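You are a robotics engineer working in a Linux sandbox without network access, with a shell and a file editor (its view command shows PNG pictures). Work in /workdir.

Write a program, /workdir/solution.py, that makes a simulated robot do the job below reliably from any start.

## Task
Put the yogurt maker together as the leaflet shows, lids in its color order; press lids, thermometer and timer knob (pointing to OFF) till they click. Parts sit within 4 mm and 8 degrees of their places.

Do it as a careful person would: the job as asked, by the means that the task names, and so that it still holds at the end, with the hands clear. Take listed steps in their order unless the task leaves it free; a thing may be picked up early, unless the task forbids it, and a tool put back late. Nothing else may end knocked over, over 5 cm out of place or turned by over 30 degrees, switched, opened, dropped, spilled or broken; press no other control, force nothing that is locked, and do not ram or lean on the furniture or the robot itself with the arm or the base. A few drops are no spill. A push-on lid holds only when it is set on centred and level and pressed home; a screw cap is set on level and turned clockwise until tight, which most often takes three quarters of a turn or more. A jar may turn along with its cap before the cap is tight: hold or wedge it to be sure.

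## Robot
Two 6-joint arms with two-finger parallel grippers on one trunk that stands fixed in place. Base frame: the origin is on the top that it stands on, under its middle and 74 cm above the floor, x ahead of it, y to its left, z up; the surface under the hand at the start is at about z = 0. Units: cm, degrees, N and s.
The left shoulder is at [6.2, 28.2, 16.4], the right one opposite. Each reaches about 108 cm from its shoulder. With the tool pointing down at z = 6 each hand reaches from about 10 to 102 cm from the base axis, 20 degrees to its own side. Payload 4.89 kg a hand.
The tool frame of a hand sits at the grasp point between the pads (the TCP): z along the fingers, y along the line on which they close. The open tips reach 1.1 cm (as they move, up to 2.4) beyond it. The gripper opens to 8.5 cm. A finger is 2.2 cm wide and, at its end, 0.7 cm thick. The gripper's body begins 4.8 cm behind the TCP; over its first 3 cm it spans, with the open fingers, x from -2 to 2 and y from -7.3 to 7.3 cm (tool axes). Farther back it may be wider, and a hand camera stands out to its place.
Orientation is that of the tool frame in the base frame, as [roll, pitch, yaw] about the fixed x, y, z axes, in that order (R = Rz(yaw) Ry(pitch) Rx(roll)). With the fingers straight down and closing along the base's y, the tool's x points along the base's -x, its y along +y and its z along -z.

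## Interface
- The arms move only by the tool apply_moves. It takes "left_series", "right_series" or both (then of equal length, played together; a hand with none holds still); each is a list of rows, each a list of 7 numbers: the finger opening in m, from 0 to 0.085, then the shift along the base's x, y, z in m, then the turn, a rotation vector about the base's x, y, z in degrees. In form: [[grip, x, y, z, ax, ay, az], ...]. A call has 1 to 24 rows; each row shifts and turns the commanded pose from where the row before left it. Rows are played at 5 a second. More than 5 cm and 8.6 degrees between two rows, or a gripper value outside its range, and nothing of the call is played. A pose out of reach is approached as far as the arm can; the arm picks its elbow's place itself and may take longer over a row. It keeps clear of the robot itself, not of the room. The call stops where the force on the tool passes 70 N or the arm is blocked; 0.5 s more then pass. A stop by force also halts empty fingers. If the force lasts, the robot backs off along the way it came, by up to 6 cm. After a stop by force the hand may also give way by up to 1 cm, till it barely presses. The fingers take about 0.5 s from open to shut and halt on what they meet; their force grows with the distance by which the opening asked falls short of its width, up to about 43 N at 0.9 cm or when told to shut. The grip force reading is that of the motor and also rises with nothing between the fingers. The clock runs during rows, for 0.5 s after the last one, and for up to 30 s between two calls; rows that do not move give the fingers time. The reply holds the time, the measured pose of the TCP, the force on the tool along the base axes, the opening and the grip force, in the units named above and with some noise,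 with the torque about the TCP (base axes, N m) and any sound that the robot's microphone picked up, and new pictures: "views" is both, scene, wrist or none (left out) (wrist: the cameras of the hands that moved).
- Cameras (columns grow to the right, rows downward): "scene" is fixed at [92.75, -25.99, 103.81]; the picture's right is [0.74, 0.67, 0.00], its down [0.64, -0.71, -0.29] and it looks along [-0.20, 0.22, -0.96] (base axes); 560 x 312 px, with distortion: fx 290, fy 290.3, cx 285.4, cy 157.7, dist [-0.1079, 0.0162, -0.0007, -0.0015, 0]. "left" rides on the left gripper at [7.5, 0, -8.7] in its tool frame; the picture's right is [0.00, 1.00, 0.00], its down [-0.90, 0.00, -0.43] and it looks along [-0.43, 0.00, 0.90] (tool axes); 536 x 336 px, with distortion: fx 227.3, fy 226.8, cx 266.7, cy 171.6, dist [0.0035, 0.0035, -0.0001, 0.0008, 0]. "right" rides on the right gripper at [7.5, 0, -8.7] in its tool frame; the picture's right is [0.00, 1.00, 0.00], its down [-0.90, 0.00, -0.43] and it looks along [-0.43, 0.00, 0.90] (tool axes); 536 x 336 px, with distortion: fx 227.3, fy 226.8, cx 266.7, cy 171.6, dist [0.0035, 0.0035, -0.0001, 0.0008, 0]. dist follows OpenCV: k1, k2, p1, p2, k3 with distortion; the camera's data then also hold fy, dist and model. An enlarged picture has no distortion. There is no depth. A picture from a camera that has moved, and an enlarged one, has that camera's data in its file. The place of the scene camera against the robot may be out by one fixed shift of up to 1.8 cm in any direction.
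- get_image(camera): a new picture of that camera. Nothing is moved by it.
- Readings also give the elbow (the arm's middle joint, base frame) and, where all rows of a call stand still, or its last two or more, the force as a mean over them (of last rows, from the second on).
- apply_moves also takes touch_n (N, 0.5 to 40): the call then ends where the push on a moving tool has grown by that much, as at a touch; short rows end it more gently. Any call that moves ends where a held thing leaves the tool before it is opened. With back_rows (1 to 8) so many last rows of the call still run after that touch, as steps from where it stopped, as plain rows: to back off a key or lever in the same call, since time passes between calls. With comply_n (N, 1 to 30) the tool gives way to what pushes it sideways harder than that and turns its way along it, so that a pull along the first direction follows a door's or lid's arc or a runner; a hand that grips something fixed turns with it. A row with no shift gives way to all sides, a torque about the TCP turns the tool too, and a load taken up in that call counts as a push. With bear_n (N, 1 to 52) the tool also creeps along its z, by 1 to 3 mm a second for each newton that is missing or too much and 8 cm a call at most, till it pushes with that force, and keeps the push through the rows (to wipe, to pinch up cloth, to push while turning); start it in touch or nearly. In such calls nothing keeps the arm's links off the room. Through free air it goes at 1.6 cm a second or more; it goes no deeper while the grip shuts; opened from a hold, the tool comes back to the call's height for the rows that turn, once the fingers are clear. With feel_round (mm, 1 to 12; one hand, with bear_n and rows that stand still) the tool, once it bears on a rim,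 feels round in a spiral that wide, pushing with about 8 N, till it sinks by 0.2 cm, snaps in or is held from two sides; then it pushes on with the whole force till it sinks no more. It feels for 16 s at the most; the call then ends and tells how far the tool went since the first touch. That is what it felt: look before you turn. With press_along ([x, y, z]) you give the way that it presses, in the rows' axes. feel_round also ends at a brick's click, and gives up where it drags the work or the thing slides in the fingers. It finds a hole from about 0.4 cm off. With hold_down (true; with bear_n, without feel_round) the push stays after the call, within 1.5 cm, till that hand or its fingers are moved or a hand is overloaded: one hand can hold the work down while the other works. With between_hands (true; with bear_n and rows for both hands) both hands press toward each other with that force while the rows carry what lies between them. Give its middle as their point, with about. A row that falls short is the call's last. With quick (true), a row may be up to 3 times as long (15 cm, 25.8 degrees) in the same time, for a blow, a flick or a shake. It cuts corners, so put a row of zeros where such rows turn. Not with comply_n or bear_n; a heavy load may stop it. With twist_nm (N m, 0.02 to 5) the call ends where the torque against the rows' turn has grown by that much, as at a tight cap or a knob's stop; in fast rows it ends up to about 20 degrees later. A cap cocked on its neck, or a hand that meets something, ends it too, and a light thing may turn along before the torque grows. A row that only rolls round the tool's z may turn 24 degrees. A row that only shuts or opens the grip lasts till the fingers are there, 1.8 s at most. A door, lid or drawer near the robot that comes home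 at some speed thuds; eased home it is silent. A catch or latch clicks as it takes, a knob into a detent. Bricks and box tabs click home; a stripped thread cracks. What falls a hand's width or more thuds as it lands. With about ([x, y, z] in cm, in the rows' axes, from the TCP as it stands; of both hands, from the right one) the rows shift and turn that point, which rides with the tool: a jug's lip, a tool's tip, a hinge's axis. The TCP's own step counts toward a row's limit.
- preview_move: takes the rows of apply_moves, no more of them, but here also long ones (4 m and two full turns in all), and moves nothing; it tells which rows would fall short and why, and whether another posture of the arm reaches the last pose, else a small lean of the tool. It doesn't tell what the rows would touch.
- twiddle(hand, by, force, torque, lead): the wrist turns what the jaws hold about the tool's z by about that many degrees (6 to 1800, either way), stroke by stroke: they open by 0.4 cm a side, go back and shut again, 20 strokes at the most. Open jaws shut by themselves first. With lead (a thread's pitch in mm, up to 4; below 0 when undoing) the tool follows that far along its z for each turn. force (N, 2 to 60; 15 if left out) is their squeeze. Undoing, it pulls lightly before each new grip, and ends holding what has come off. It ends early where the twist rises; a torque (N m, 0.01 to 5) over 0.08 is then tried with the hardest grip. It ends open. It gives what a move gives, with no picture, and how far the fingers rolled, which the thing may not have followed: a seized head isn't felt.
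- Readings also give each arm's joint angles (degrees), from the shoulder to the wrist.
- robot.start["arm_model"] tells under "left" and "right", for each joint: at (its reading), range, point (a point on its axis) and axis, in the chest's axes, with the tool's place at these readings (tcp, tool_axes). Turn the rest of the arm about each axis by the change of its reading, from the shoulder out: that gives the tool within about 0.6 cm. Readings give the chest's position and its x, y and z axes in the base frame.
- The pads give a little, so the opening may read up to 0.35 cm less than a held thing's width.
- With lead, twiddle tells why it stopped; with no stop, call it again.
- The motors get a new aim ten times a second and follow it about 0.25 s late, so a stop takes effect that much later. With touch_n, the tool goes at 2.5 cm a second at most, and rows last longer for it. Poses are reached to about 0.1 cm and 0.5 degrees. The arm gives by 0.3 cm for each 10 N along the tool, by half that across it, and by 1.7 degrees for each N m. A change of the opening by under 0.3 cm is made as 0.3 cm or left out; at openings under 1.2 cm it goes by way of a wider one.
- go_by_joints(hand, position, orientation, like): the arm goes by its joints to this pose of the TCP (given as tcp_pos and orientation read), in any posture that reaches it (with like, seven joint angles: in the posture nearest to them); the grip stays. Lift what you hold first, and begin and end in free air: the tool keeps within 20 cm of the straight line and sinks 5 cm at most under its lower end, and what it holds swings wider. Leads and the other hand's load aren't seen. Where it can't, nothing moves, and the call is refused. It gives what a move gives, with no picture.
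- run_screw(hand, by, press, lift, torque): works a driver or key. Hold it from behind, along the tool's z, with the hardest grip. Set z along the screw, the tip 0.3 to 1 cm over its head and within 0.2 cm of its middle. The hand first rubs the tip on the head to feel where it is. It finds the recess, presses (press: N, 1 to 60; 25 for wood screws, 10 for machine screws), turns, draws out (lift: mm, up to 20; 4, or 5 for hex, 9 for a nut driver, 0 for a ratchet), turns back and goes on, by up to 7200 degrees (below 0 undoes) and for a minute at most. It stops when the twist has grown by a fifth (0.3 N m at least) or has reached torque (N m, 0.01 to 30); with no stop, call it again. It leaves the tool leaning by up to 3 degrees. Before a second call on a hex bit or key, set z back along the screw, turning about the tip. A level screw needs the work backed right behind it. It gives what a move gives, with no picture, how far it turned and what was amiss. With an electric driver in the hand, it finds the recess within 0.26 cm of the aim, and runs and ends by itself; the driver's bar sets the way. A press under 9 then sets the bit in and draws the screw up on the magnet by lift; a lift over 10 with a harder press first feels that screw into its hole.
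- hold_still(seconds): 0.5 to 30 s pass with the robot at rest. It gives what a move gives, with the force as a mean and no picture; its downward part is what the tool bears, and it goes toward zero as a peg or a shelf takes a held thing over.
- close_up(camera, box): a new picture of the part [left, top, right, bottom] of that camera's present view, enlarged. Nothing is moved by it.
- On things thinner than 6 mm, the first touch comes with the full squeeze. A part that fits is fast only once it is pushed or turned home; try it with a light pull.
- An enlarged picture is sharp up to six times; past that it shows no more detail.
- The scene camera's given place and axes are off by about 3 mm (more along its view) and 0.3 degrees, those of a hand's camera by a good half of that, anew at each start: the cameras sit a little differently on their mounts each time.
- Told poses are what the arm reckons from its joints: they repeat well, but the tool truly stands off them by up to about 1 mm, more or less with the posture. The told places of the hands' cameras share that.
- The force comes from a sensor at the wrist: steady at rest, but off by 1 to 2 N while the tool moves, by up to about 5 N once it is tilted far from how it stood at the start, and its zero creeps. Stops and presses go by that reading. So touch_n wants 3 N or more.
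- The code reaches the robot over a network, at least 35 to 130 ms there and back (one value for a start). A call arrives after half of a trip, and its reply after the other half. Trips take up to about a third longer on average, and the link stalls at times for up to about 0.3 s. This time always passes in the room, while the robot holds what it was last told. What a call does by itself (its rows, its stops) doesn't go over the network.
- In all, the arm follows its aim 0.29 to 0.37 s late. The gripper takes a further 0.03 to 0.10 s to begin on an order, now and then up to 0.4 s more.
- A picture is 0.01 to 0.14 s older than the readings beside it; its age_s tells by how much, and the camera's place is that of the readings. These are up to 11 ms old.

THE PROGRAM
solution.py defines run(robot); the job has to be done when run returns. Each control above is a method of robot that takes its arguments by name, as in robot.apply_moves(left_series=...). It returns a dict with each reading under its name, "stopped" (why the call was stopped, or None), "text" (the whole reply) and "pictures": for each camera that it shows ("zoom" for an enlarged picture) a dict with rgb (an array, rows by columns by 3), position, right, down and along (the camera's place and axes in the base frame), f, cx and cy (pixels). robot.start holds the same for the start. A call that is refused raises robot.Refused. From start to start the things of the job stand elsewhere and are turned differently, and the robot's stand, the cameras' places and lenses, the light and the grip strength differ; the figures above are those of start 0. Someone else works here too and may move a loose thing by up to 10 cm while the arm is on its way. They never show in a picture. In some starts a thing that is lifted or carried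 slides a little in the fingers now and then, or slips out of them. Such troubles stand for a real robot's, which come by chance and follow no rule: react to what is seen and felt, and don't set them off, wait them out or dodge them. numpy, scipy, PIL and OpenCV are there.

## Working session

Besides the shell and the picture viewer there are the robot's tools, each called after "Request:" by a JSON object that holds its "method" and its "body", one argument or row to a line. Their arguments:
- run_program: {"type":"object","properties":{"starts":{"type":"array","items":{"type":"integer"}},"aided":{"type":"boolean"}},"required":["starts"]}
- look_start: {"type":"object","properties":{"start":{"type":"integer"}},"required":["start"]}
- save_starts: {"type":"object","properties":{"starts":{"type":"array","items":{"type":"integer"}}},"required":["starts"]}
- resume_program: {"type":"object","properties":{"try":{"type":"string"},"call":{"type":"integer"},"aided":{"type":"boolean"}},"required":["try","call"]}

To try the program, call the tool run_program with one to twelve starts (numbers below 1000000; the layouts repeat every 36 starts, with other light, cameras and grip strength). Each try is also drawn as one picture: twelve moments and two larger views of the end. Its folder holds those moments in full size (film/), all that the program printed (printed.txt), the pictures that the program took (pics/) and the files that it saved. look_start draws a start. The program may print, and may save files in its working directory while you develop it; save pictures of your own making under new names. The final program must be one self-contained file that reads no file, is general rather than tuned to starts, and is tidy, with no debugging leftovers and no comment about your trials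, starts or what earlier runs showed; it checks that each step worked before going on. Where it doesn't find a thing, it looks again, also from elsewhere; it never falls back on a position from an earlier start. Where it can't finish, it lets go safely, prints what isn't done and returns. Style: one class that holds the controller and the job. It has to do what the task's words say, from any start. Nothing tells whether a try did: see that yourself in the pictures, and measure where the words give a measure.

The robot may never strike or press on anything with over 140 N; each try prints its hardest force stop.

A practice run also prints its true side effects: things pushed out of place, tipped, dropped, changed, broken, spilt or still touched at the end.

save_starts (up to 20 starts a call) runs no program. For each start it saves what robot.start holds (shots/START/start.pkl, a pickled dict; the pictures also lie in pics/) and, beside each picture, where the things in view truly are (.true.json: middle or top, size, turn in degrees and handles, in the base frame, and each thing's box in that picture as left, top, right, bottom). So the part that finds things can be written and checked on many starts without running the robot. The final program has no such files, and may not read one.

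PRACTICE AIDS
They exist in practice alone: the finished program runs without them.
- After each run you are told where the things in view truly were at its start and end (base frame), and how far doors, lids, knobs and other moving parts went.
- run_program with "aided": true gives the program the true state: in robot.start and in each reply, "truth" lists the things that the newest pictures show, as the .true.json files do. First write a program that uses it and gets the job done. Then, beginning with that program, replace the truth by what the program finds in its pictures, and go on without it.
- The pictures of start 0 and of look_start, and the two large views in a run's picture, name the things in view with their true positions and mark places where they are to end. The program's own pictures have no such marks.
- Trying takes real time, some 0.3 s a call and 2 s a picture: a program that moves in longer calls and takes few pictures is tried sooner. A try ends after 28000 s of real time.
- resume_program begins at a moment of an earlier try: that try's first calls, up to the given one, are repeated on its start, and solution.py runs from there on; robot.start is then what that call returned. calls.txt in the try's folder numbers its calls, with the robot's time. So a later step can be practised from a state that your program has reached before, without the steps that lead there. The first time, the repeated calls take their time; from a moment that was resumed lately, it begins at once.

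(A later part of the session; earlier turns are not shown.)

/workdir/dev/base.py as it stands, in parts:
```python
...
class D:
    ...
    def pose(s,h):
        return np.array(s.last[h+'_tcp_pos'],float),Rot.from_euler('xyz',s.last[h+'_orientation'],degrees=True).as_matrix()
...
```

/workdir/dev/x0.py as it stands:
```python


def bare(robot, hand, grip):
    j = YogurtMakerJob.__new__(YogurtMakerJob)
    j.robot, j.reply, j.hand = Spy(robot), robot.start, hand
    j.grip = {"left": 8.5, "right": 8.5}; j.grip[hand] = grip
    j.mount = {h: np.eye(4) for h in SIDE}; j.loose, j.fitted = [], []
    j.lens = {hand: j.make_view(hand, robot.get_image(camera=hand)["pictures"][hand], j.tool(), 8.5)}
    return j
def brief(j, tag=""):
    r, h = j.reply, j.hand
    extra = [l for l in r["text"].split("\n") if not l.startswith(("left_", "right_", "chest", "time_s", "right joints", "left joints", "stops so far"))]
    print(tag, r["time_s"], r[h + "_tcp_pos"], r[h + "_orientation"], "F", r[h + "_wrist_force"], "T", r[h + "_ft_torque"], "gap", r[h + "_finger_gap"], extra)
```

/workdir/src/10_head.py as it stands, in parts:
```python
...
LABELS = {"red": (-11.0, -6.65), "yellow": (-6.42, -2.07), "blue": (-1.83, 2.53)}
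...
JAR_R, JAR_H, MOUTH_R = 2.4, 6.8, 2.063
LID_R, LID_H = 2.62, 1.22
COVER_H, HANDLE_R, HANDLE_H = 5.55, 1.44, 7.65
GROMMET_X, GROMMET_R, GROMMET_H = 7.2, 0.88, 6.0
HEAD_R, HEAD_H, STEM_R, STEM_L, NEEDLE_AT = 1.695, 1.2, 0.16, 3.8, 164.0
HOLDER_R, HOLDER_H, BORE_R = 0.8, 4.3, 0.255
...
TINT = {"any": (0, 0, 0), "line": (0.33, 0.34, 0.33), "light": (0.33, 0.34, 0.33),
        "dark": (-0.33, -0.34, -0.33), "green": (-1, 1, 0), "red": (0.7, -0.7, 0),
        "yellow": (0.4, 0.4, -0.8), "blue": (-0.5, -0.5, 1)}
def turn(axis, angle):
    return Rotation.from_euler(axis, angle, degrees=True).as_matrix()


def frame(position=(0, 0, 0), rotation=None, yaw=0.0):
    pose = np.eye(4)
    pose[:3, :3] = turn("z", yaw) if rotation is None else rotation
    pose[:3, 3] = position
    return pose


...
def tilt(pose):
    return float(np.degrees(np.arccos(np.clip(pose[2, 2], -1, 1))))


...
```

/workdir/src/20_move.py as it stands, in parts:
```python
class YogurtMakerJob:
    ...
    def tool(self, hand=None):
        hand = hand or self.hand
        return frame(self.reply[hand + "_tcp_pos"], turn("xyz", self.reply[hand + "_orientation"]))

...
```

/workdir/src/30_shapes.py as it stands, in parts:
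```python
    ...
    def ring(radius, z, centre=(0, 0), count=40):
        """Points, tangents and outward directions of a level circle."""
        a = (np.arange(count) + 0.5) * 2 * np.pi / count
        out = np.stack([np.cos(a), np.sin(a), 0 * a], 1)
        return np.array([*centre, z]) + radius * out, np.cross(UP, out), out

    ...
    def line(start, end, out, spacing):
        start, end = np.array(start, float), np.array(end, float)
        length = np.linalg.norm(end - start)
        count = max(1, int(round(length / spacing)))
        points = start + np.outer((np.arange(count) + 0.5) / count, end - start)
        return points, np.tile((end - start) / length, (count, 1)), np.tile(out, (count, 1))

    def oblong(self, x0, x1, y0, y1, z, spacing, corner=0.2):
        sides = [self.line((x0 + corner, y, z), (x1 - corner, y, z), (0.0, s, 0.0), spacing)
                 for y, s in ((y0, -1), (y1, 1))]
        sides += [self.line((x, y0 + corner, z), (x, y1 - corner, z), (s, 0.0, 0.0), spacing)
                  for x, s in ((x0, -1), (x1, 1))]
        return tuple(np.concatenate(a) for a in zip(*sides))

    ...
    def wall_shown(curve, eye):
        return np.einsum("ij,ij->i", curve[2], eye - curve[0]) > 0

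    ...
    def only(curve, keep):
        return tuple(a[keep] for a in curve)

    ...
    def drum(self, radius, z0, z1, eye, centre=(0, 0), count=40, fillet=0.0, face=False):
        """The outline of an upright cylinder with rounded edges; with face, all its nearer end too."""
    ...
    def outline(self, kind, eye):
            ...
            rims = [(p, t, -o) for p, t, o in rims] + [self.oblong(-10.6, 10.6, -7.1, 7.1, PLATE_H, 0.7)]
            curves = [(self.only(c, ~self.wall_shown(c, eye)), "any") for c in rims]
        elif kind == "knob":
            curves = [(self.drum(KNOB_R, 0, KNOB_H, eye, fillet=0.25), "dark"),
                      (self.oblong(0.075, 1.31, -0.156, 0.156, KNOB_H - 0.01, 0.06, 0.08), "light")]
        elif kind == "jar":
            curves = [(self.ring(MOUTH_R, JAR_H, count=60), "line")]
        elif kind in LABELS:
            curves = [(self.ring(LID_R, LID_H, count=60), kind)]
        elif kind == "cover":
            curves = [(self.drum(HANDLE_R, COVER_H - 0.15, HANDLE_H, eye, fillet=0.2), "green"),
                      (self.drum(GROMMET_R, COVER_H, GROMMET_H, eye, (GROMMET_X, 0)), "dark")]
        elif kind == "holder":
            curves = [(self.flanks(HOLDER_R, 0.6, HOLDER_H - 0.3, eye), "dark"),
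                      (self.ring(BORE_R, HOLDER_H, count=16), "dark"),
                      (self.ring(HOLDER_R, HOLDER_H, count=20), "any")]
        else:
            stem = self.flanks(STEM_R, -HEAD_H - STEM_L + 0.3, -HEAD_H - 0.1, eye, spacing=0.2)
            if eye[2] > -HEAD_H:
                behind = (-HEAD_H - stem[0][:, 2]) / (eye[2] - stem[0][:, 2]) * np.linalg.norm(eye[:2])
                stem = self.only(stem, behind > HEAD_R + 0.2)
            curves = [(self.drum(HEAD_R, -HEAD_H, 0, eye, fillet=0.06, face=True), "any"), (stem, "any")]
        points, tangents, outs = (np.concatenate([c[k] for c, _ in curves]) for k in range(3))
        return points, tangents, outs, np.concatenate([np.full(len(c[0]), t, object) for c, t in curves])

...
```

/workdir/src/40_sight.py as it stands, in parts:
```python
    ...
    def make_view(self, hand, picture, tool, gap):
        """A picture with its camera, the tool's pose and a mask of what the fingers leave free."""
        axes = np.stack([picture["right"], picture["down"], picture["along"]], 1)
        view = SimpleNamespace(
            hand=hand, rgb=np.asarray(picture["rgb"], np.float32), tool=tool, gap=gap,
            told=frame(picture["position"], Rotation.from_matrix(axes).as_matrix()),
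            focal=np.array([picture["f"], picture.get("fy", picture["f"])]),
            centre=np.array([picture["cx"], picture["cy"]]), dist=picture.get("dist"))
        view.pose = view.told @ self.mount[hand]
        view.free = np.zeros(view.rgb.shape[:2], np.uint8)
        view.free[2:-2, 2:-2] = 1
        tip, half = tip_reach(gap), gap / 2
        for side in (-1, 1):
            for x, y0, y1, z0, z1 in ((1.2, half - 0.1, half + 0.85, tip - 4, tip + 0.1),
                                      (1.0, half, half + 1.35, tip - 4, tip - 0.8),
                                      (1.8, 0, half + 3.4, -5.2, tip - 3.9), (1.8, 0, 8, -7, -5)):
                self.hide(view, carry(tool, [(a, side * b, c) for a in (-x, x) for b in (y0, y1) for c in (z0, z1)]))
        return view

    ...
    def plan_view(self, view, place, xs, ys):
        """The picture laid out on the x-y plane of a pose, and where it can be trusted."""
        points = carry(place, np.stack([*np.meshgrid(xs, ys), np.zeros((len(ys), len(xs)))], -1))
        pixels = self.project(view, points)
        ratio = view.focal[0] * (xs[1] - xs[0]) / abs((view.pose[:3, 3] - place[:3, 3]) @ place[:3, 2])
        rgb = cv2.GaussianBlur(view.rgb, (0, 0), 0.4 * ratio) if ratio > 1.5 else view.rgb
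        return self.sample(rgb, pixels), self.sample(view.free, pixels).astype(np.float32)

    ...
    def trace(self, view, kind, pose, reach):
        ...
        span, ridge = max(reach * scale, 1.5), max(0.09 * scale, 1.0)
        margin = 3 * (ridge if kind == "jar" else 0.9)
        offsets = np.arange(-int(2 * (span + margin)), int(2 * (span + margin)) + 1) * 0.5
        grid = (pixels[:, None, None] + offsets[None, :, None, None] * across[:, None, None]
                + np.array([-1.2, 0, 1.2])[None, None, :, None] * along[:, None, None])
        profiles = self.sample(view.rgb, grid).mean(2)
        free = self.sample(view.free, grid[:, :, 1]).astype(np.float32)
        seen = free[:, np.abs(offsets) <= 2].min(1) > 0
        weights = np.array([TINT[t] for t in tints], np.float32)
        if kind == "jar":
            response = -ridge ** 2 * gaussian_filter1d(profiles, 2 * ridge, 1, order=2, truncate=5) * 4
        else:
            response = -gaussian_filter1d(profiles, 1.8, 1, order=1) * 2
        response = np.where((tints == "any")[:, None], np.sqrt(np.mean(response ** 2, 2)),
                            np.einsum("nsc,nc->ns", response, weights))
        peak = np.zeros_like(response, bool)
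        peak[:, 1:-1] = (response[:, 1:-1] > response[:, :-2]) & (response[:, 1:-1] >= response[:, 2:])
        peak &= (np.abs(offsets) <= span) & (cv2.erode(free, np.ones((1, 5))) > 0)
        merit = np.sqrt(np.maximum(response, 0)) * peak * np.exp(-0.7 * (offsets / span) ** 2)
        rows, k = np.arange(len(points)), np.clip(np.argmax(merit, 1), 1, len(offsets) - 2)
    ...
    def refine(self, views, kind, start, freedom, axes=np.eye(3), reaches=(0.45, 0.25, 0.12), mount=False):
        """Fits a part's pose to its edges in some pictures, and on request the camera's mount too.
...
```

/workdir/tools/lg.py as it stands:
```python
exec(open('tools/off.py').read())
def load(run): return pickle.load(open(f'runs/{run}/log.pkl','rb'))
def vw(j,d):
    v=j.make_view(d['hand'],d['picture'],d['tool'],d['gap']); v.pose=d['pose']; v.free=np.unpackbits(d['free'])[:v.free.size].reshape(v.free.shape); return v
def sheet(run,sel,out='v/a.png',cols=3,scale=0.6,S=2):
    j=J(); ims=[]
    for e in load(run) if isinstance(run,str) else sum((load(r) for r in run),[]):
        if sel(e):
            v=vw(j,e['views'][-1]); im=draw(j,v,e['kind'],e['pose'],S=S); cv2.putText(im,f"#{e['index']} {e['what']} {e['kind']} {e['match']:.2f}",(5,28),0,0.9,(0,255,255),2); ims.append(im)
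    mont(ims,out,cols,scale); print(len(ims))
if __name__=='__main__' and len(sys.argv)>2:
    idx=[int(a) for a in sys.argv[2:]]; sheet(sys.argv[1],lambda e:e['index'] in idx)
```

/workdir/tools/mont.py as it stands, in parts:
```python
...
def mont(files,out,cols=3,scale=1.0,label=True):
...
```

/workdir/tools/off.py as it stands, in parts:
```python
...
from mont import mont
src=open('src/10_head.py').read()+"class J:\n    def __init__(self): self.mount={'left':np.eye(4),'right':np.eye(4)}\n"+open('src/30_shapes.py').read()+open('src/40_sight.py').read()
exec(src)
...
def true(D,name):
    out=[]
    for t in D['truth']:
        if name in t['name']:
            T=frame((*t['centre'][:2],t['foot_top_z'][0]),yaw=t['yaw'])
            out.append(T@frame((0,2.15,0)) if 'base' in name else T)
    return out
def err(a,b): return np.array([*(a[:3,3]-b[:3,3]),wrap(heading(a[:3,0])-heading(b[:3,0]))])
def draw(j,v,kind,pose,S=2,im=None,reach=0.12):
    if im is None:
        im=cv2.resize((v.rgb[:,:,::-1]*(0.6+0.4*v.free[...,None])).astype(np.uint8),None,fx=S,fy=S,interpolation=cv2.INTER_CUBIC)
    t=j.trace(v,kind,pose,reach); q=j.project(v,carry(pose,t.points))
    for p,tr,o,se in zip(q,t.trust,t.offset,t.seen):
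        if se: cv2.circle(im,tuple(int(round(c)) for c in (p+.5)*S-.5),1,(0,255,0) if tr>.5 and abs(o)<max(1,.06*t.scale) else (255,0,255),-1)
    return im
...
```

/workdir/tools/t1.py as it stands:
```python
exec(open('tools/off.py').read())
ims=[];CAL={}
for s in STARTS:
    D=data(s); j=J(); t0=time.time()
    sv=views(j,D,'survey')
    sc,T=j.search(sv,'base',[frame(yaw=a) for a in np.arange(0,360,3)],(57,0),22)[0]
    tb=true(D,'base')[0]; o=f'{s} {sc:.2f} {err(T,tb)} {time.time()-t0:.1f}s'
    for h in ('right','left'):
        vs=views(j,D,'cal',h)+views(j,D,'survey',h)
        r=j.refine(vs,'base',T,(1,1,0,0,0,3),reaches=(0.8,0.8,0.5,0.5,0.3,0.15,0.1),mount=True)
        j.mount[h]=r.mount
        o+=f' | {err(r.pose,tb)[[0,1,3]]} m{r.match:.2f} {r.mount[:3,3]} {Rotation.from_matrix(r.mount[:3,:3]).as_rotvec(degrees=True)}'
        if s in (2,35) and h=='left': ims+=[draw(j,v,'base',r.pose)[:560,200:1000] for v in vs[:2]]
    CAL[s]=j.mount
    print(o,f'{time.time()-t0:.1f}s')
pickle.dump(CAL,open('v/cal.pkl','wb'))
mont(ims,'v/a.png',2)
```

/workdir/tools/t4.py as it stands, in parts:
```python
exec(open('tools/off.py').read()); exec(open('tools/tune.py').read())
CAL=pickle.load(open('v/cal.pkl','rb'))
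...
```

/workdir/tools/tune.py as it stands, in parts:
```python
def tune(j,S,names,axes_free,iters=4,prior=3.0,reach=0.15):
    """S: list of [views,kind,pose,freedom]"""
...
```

View /workdir/v/a.png

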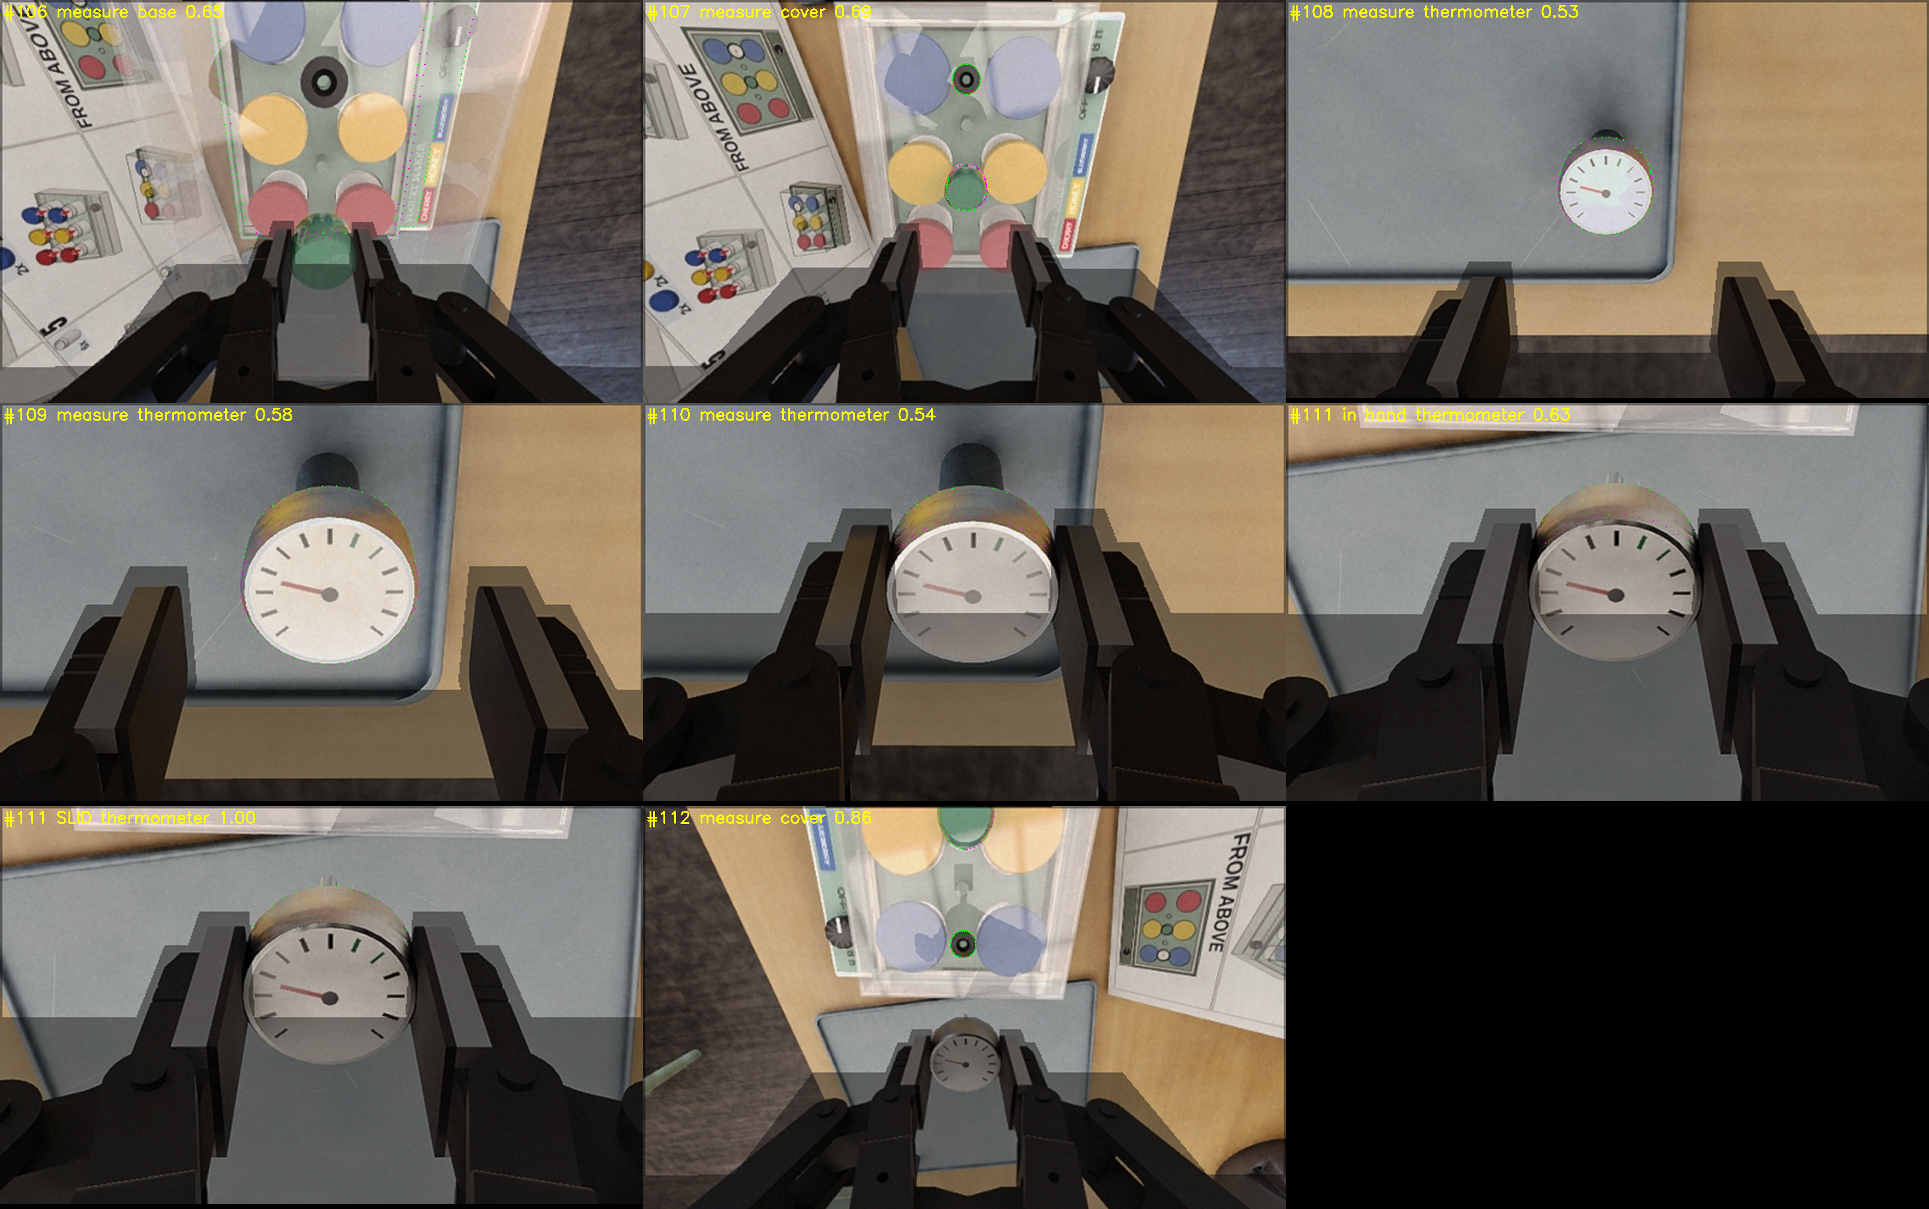

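```bash
cd /workdir && sed -i 's/(1.8, 0, half + 3.4, -5.2, tip - 3.9), (1.8, 0, 8, -7, -5))/(1.8, half - 0.1, half + 3.4, -5.2, tip - 3.9), (1.8, 0, 8, -7, -5))/' src/40_sight.py && cat > /tmp/a.py <<'E'
exec(open('tools/lg.py').read().split("if __name__")[0])
j=J(); L=load('011_start4'); e=[e for e in L if e['index']==109][0]; v=vw(j,e['views'][0])
xs=np.arange(-2,2.001,0.005); im,_=j.plan_view(v,frame(e['pose'][:3,3],yaw=90),xs,-xs); im=im[:,:,::-1].astype(np.uint8).copy()
for r in (0.5,1,1.5): cv2.circle(im,(400,400),int(r*200),(255,0,0),1)
cv2.line(im,(0,400),(800,400),(255,0,0),1); cv2.line(im,(400,0),(400,800),(255,0,0),1)
e=[e for e in L if e['index']==112][0]; v=vw(j,e['views'][0])
ims=[im]
for i in (65,51):
    e=[e for e in load('011_start3') if e['index']==i][0]; d=e['views'][0]; v=j.make_view(d['hand'],d['picture'],d['tool'],d['gap']); v.pose=d['pose']; ims.append(draw(j,v,e['kind'],e['pose'],S=2)[:, 130:930])
mont(ims,'v/a.png',3,0.8)
E
python3 /tmp/a.py
```

```text
(no output)
```

View /workdir/v/a.png

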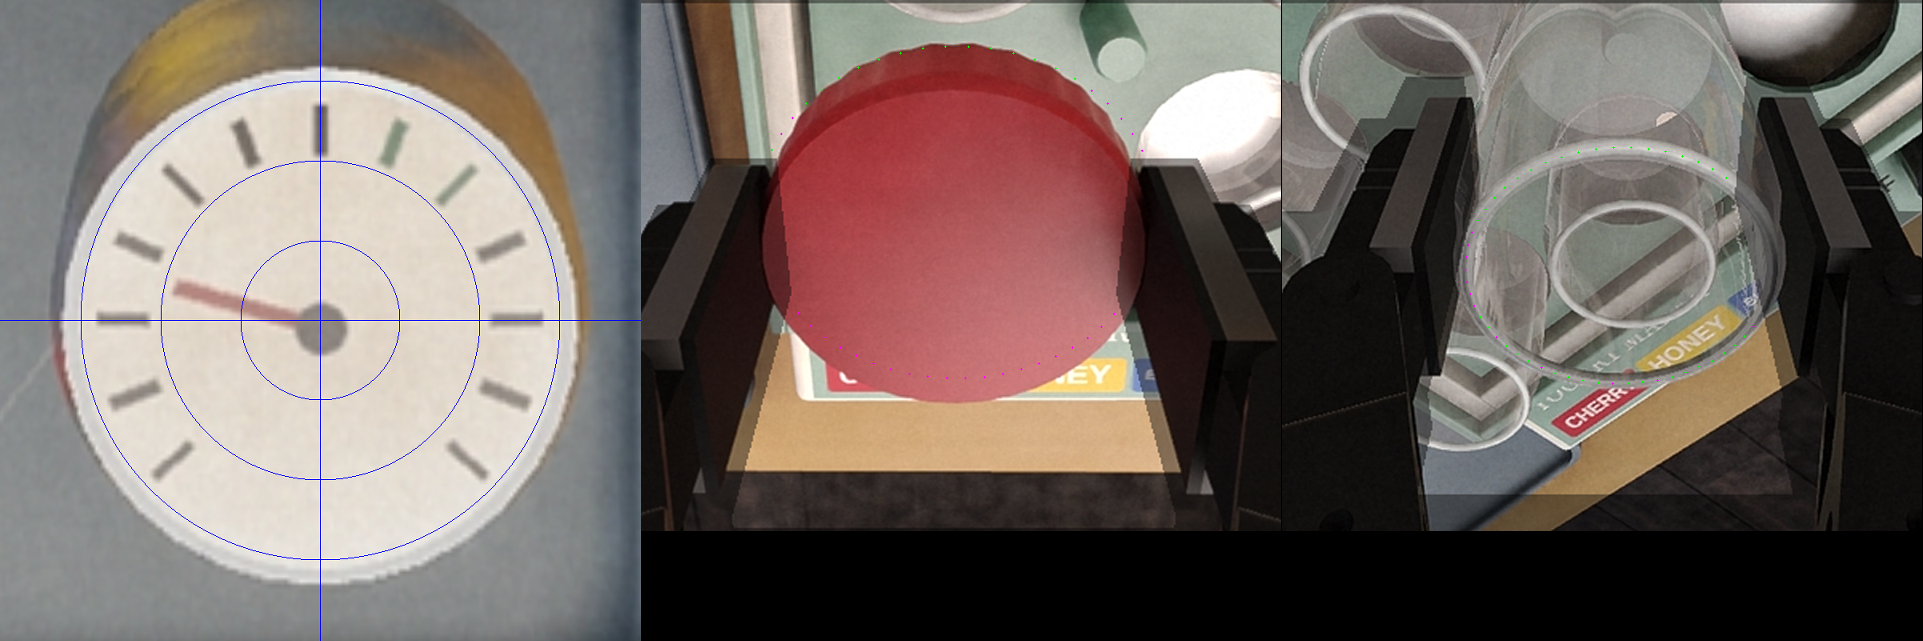

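```bash
cd /workdir && python3 - <<'E'
p='src/30_shapes.py'; s=open(p).read()
s=s.replace('''            curves = [(self.ring(LID_R, LID_H, count=60), kind)]''','''            face = self.ring(FACE_R, FACE_H, count=60)
            curves = [(self.drum(LID_R, LID_0, LID_H, eye, count=60, fillet=LID_F), kind),
                      (self.only(face, self.wall_shown(face, eye)), "light")]''')
s=s.replace('''        else:
            stem =''','''        elif kind == "dial":
            curves = [(self.ring(0.16, HUB_H, count=16), "dark")]
            for angle in np.arange(-45, 226, 22.5):
                tick = self.oblong(TICK_0, TICK_1, -TICK_W, TICK_W, 0.0, 0.08, 0.02)
                curves.append((tuple(a @ turn("z", angle).T for a in tick), "dark"))
        else:
            stem =''')
s=s.replace("fillet=0.06, face=True","fillet=0.1, face=True")
open(p,'w').write(s)
p='src/10_head.py'; s=open(p).read()
s=s.replace("LID_R, LID_H = 2.62, 1.22\n","LID_R, LID_H = 2.62, 1.22\nFACE_R, FACE_H, LID_0, LID_F, HUB_H, TICK_0, TICK_1, TICK_W = 2.6, 1.2, 0.0, 0.05, 0.06, 1.06, 1.39, 0.04\n").replace("3.8, 164.0","3.8, 166.0")
open(p,'w').write(s)
p='src/40_sight.py'; s=open(p).read()
s=s.replace('''        weights = np.array([TINT[t] for t in tints], np.float32)
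''','''        weights = np.array([TINT[t] for t in tints], np.float32)
        hued = np.isin(tints, [*LABELS, "green"])
        profiles[hued] *= 130 / (profiles[hued].mean(2, keepdims=True) + 15)
''')
open(p,'w').write(s)
E
cat > tools/t5.py <<'E'
exec(open('tools/lg.py').read().split("if __name__")[0]); exec(open('tools/tune.py').read())
j=J()
def fresh(d):
    v=j.make_view(d['hand'],d['picture'],d['tool'],d['gap']); v.pose=d['pose']; return v
L=load('011_start3')+load('011_start4')
H={'jar':3.4,'cover':3.85,'thermometer':-2.5}
def tp(e):
    t=e['true']; return frame((*t['centre'][:2],t['foot_top_z'][0] if e['kind']!='thermometer' else t['foot_top_z'][1]),yaw=t['yaw'])
S=[[[fresh(e['views'][0])],e['kind'],tp(e),(1,1,0,0,0,0),e] for e in L if e['kind'] in LABELS and e['what'] in('measure','in hand')]
def report(S):
    for k,(vs,kind,T,fr,e) in enumerate(S):
        T=tp(e); r=j.refine(vs,kind,T,(0.3,0.3,0,0,0,3)); r2=j.refine(vs,kind,T,(0.3,0.1,0.5,1,5,3),vs[0].tool[:3,:3])
        if k<12 or kind not in LABELS: print(e['index'],e['what'],kind,(r.pose[:3,3]-T[:3,3])@vs[0].tool[:3,:3],f'm{r.match:.2f} s{r.seen:.2f} free',(r2.pose[:3,3]-T[:3,3])@vs[0].tool[:3,:3],f'tilt {tilt(r2.pose):.1f} m{r2.match:.2f} yaw {err(r2.pose,T)[3]:.1f}')
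S4=[s[:4] for s in S]
tune(j,S4,['LID_R','LID_H','LID_0','FACE_R','FACE_H'],0,4)
report(S)
S=[[[fresh(e['views'][0])],'dial',tp(e),(1,1,0,0,0,3),e] for e in L if e['kind']=='thermometer' and e['what'] in('measure','in hand') and e['true']['tilt']<5]
tune(j,[s[:4] for s in S],['HUB_H','TICK_0','TICK_1','TICK_W'],0,3); report(S)
S=[[[fresh(e['views'][0])],e['kind'],tp(e),(1,1,0,0,0,3),e] for e in L if e['kind'] in('jar','cover') and e['what'] in('in hand',)]
report(S)
E
python3 tools/t5.py; python3 tools/t1.py | cut -c1-170 | tail -4
```

```text
{'LID_R': 2.623, 'LID_H': 1.238, 'LID_0': -0.021, 'FACE_R': 2.564, 'FACE_H': 1.222} match 0.88
{'LID_R': 2.627, 'LID_H': 1.237, 'LID_0': -0.029, 'FACE_R': 2.558, 'FACE_H': 1.253} match 0.98
{'LID_R': 2.629, 'LID_H': 1.237, 'LID_0': -0.021, 'FACE_R': 2.556, 'FACE_H': 1.269} match 0.98
{'LID_R': 2.63, 'LID_H': 1.239, 'LID_0': -0.013, 'FACE_R': 2.556, 'FACE_H': 1.276} match 0.98
62 measure red [-0.01  0.12 -0.  ] m0.98 s1.00 free [-0.02  0.12  0.01] tilt 0.4 m0.98 yaw -0.0
63 measure red [-0.02  0.1   0.  ] m1.00 s1.00 free [-0.02  0.1   0.01] tilt 0.3 m1.00 yaw 0.0
64 measure red [ 0.02  0.05 -0.  ] m1.00 s0.71 free [0.01 0.05 0.02] tilt 0.3 m1.00 yaw -0.0
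65 in hand red [ 0.08  0.04 -0.  ] m0.97 s0.70 free [0.01 0.05 0.09] tilt 0.3 m0.99 yaw 0.0
67 measure red [-0.01  0.14 -0.  ] m0.95 s0.95 free [-0.06  0.14  0.09] tilt 0.6 m0.98 yaw 0.2
68 measure red [ 0.02  0.12 -0.  ] m0.98 s1.00 free [-0.    0.12  0.03] tilt 0.7 m0.99 yaw -0.1
69 measure red [ 0.05  0.1  -0.  ] m1.00 s1.00 free [0.04 0.11 0.02] tilt 0.5 m0.99 yaw 0.0
70 measure red [ 0.04  0.1  -0.  ] m0.98 s0.71 free [0.03 0.11 0.01] tilt 0.7 m1.00 yaw 0.2
71 in hand red [-0.05  0.05  0.  ] m0.98 s0.72 free [-0.04  0.06 -0.04] tilt 0.8 m0.97 yaw 0.1
73 measure red [-0.06  0.11 -0.01] m0.95 s0.92 free [-0.09  0.11  0.03] tilt 1.0 m0.95 yaw 0.1
74 measure yellow [0.02 0.08 0.  ] m1.00 s1.00 free [ 0.04  0.09 -0.05] tilt 0.5 m1.00 yaw -0.1
75 measure yellow [0.05 0.11 0.  ] m1.00 s1.00 free [0.03 0.12 0.03] tilt 0.5 m1.00 yaw -0.0
{'HUB_H': 0.071, 'TICK_0': 1.063, 'TICK_1': 1.385, 'TICK_W': 0.043} match 0.99
{'HUB_H': 0.075, 'TICK_0': 1.064, 'TICK_1': 1.381, 'TICK_W': 0.045} match 0.99
{'HUB_H': 0.074, 'TICK_0': 1.065, 'TICK_1': 1.378, 'TICK_W': 0.045} match 0.99
104 measure dial [ 0.09 -0.03  0.  ] m1.00 s1.00 free [ 0.03 -0.04  0.16] tilt 2.8 m1.00 yaw -0.7
107 measure dial [ 0.08 -0.04  0.  ] m1.00 s1.00 free [ 0.01 -0.04  0.17] tilt 2.8 m0.99 yaw -0.7
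110 measure dial [ 0.08 -0.02 -0.  ] m1.00 s1.00 free [ 0.02 -0.03  0.16] tilt 2.8 m0.99 yaw -0.7
113 measure dial [-0.05 -0.12 -0.  ] m0.95 s1.00 free [-0.13 -0.12  0.2 ] tilt 3.2 m0.94 yaw 0.4
108 measure dial [-0.   -0.01 -0.  ] m1.00 s1.00 free [ 0.02 -0.01 -0.05] tilt 3.3 m0.98 yaw -0.0
109 measure dial [ 0.01 -0.01  0.  ] m1.00 s1.00 free [ 0.05 -0.01 -0.06] tilt 2.2 m1.00 yaw 0.0
110 measure dial [-0.01 -0.02 -0.  ] m1.00 s0.99 free [ 0.06 -0.02 -0.09] tilt 1.8 m1.00 yaw 0.0
111 in hand dial [-0.01 -0.07 -0.  ] m1.00 s0.99 free [ 0.02 -0.07 -0.04] tilt 1.8 m1.00 yaw -0.2
27 in hand jar [-0.    0.08 -0.  ] m0.76 s0.80 free [-0.16 -0.03  0.11] tilt 1.2 m0.83 yaw 0.0
33 in hand jar [ 0.01 -0.03 -0.  ] m1.00 s0.75 free [-0.12  0.01  0.04] tilt 0.9 m1.00 yaw 0.0
39 in hand jar [ 0.09  0.01 -0.  ] m0.85 s0.80 free [-0.26 -0.08  0.12] tilt 2.1 m0.88 yaw -0.1
45 in hand jar [-0.06  0.03  0.  ] m1.00 s0.80 free [-0.04  0.02 -0.04] tilt 0.2 m1.00 yaw 0.0
51 in hand jar [ 0.03  0.01 -0.  ] m0.78 s0.80 free [-0.37  0.1   0.1 ] tilt 2.7 m0.92 yaw 0.3
57 in hand jar [-0.02  0.07  0.  ] m0.94 s0.80 free [-0.2  -0.05  0.06] tilt 1.6 m0.98 yaw -0.2
101 in hand cover [0.03 0.03 0.  ] m0.96 s0.71 free [ 0.12  0.04 -0.05] tilt 0.9 m0.96 yaw 0.3
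27 in hand jar [-0.13 -0.07 -0.  ] m0.63 s0.72 free [-0.12  0.04 -0.08] tilt 1.6 m0.74 yaw -0.2
33 in hand jar [-0.06  0.07  0.  ] m0.78 s0.72 free [-0.15  0.07 -0.07] tilt 1.1 m0.95 yaw -0.0
39 in hand jar [-0.12 -0.05 -0.  ] m0.89 s0.75 free [-0.32 -0.1   0.01] tilt 1.6 m0.89 yaw 0.0
49 in hand jar [-0.05 -0.03 -0.  ] m0.98 s0.73 free [-0.09 -0.06 -0.06] tilt 0.8 m0.98 yaw -0.0
55 in hand jar [-0.01 -0.01 -0.  ] m0.52 s0.73 free [-0.06  0.12 -0.12] tilt 1.3 m0.80 yaw 0.3
61 in hand jar [-0.05 -0.11  0.  ] m0.80 s0.75 free [-0.15  0.07 -0.01] tilt 2.1 m0.89 yaw -0.0
105 in hand cover [0.09 0.02 0.  ] m0.87 s0.74 free [ 0.19  0.05 -0.08] tilt 0.9 m0.91 yaw 0.3
21 0.56 [-0.35 -0.19  0.    1.  ] 1.2s | [-0.02 -0.03 -0.12] m0.82 [-0.08 -0.11 -0.35] [-0.13 -0.07  0.48] | [ 0.05 -0.01  0.41] m0.84 [-0.09 -0.15  0.14] [-0.06  0.13 -0
26 0.82 [ 0.1  -0.09  0.    0.  ] 1.2s | [ 0.15  0.05 -0.26] m0.86 [-0.1   0.01 -0.25] [-0.2  0.2  0.1] | [ 0.09  0.02 -0.34] m0.89 [ 0.04 -0.01  0.15] [-0.01 -0.11 -0.27
30 0.86 [-0.15 -0.04  0.    1.  ] 1.2s | [ 0.05 -0.06 -0.01] m0.88 [-0.1   0.21  0.01] [-0.05  0.1   0.09] | [0.03 0.01 0.06] m0.87 [-0.05  0.08 -0.38] [-0.11  0.1   0.07
35 0.62 [0.18 0.46 0.   0.  ] 1.2s | [ 0.07  0.02 -0.11] m0.79 [-0.13  0.02  0.83] [-0.02 -0.18 -0.02] | [ 0.18  0.02 -0.32] m0.87 [-0.12 -0.01  0.01] [ 0.03 -0.12  0.24]
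```

```bash
cd /workdir && ls && wc -l src/*.py dev/*.py tools/*.py && cat build.sh x.sh
```

```text
build.sh
dev
pics
runs
shots
solution.py
src
start0
tools
v
x.sh
  107 src/10_head.py
   94 src/20_move.py
  143 src/30_shapes.py
  209 src/40_sight.py
  118 src/45_find.py
  190 src/50_job.py
   38 dev/base.py
   39 dev/hook.py
   23 dev/s1.py
   38 dev/s2.py
   33 dev/s3.py
   13 dev/x0.py
   12 dev/x1.py
   48 tools/ba.py
   36 tools/geo.py
   12 tools/lg.py
   27 tools/m1.py
   18 tools/mont.py
   26 tools/off.py
   13 tools/summ.py
   17 tools/t1.py
   27 tools/t2.py
   34 tools/t3.py
   24 tools/t4.py
   20 tools/t5.py
   26 tools/tune.py
   50 tools/tune_base.py
 1435 total
#!/bin/bash
cd /workdir; cat src/*.py > solution.py; [ "$1" = final ] || cat dev/hook.py >> solution.py; python3 -c "import ast;ast.parse(open('solution.py').read())" && wc -l solution.py
#!/bin/bash
cd /workdir; cat src/*.py dev/hook.py dev/x0.py $1 > solution.py
```

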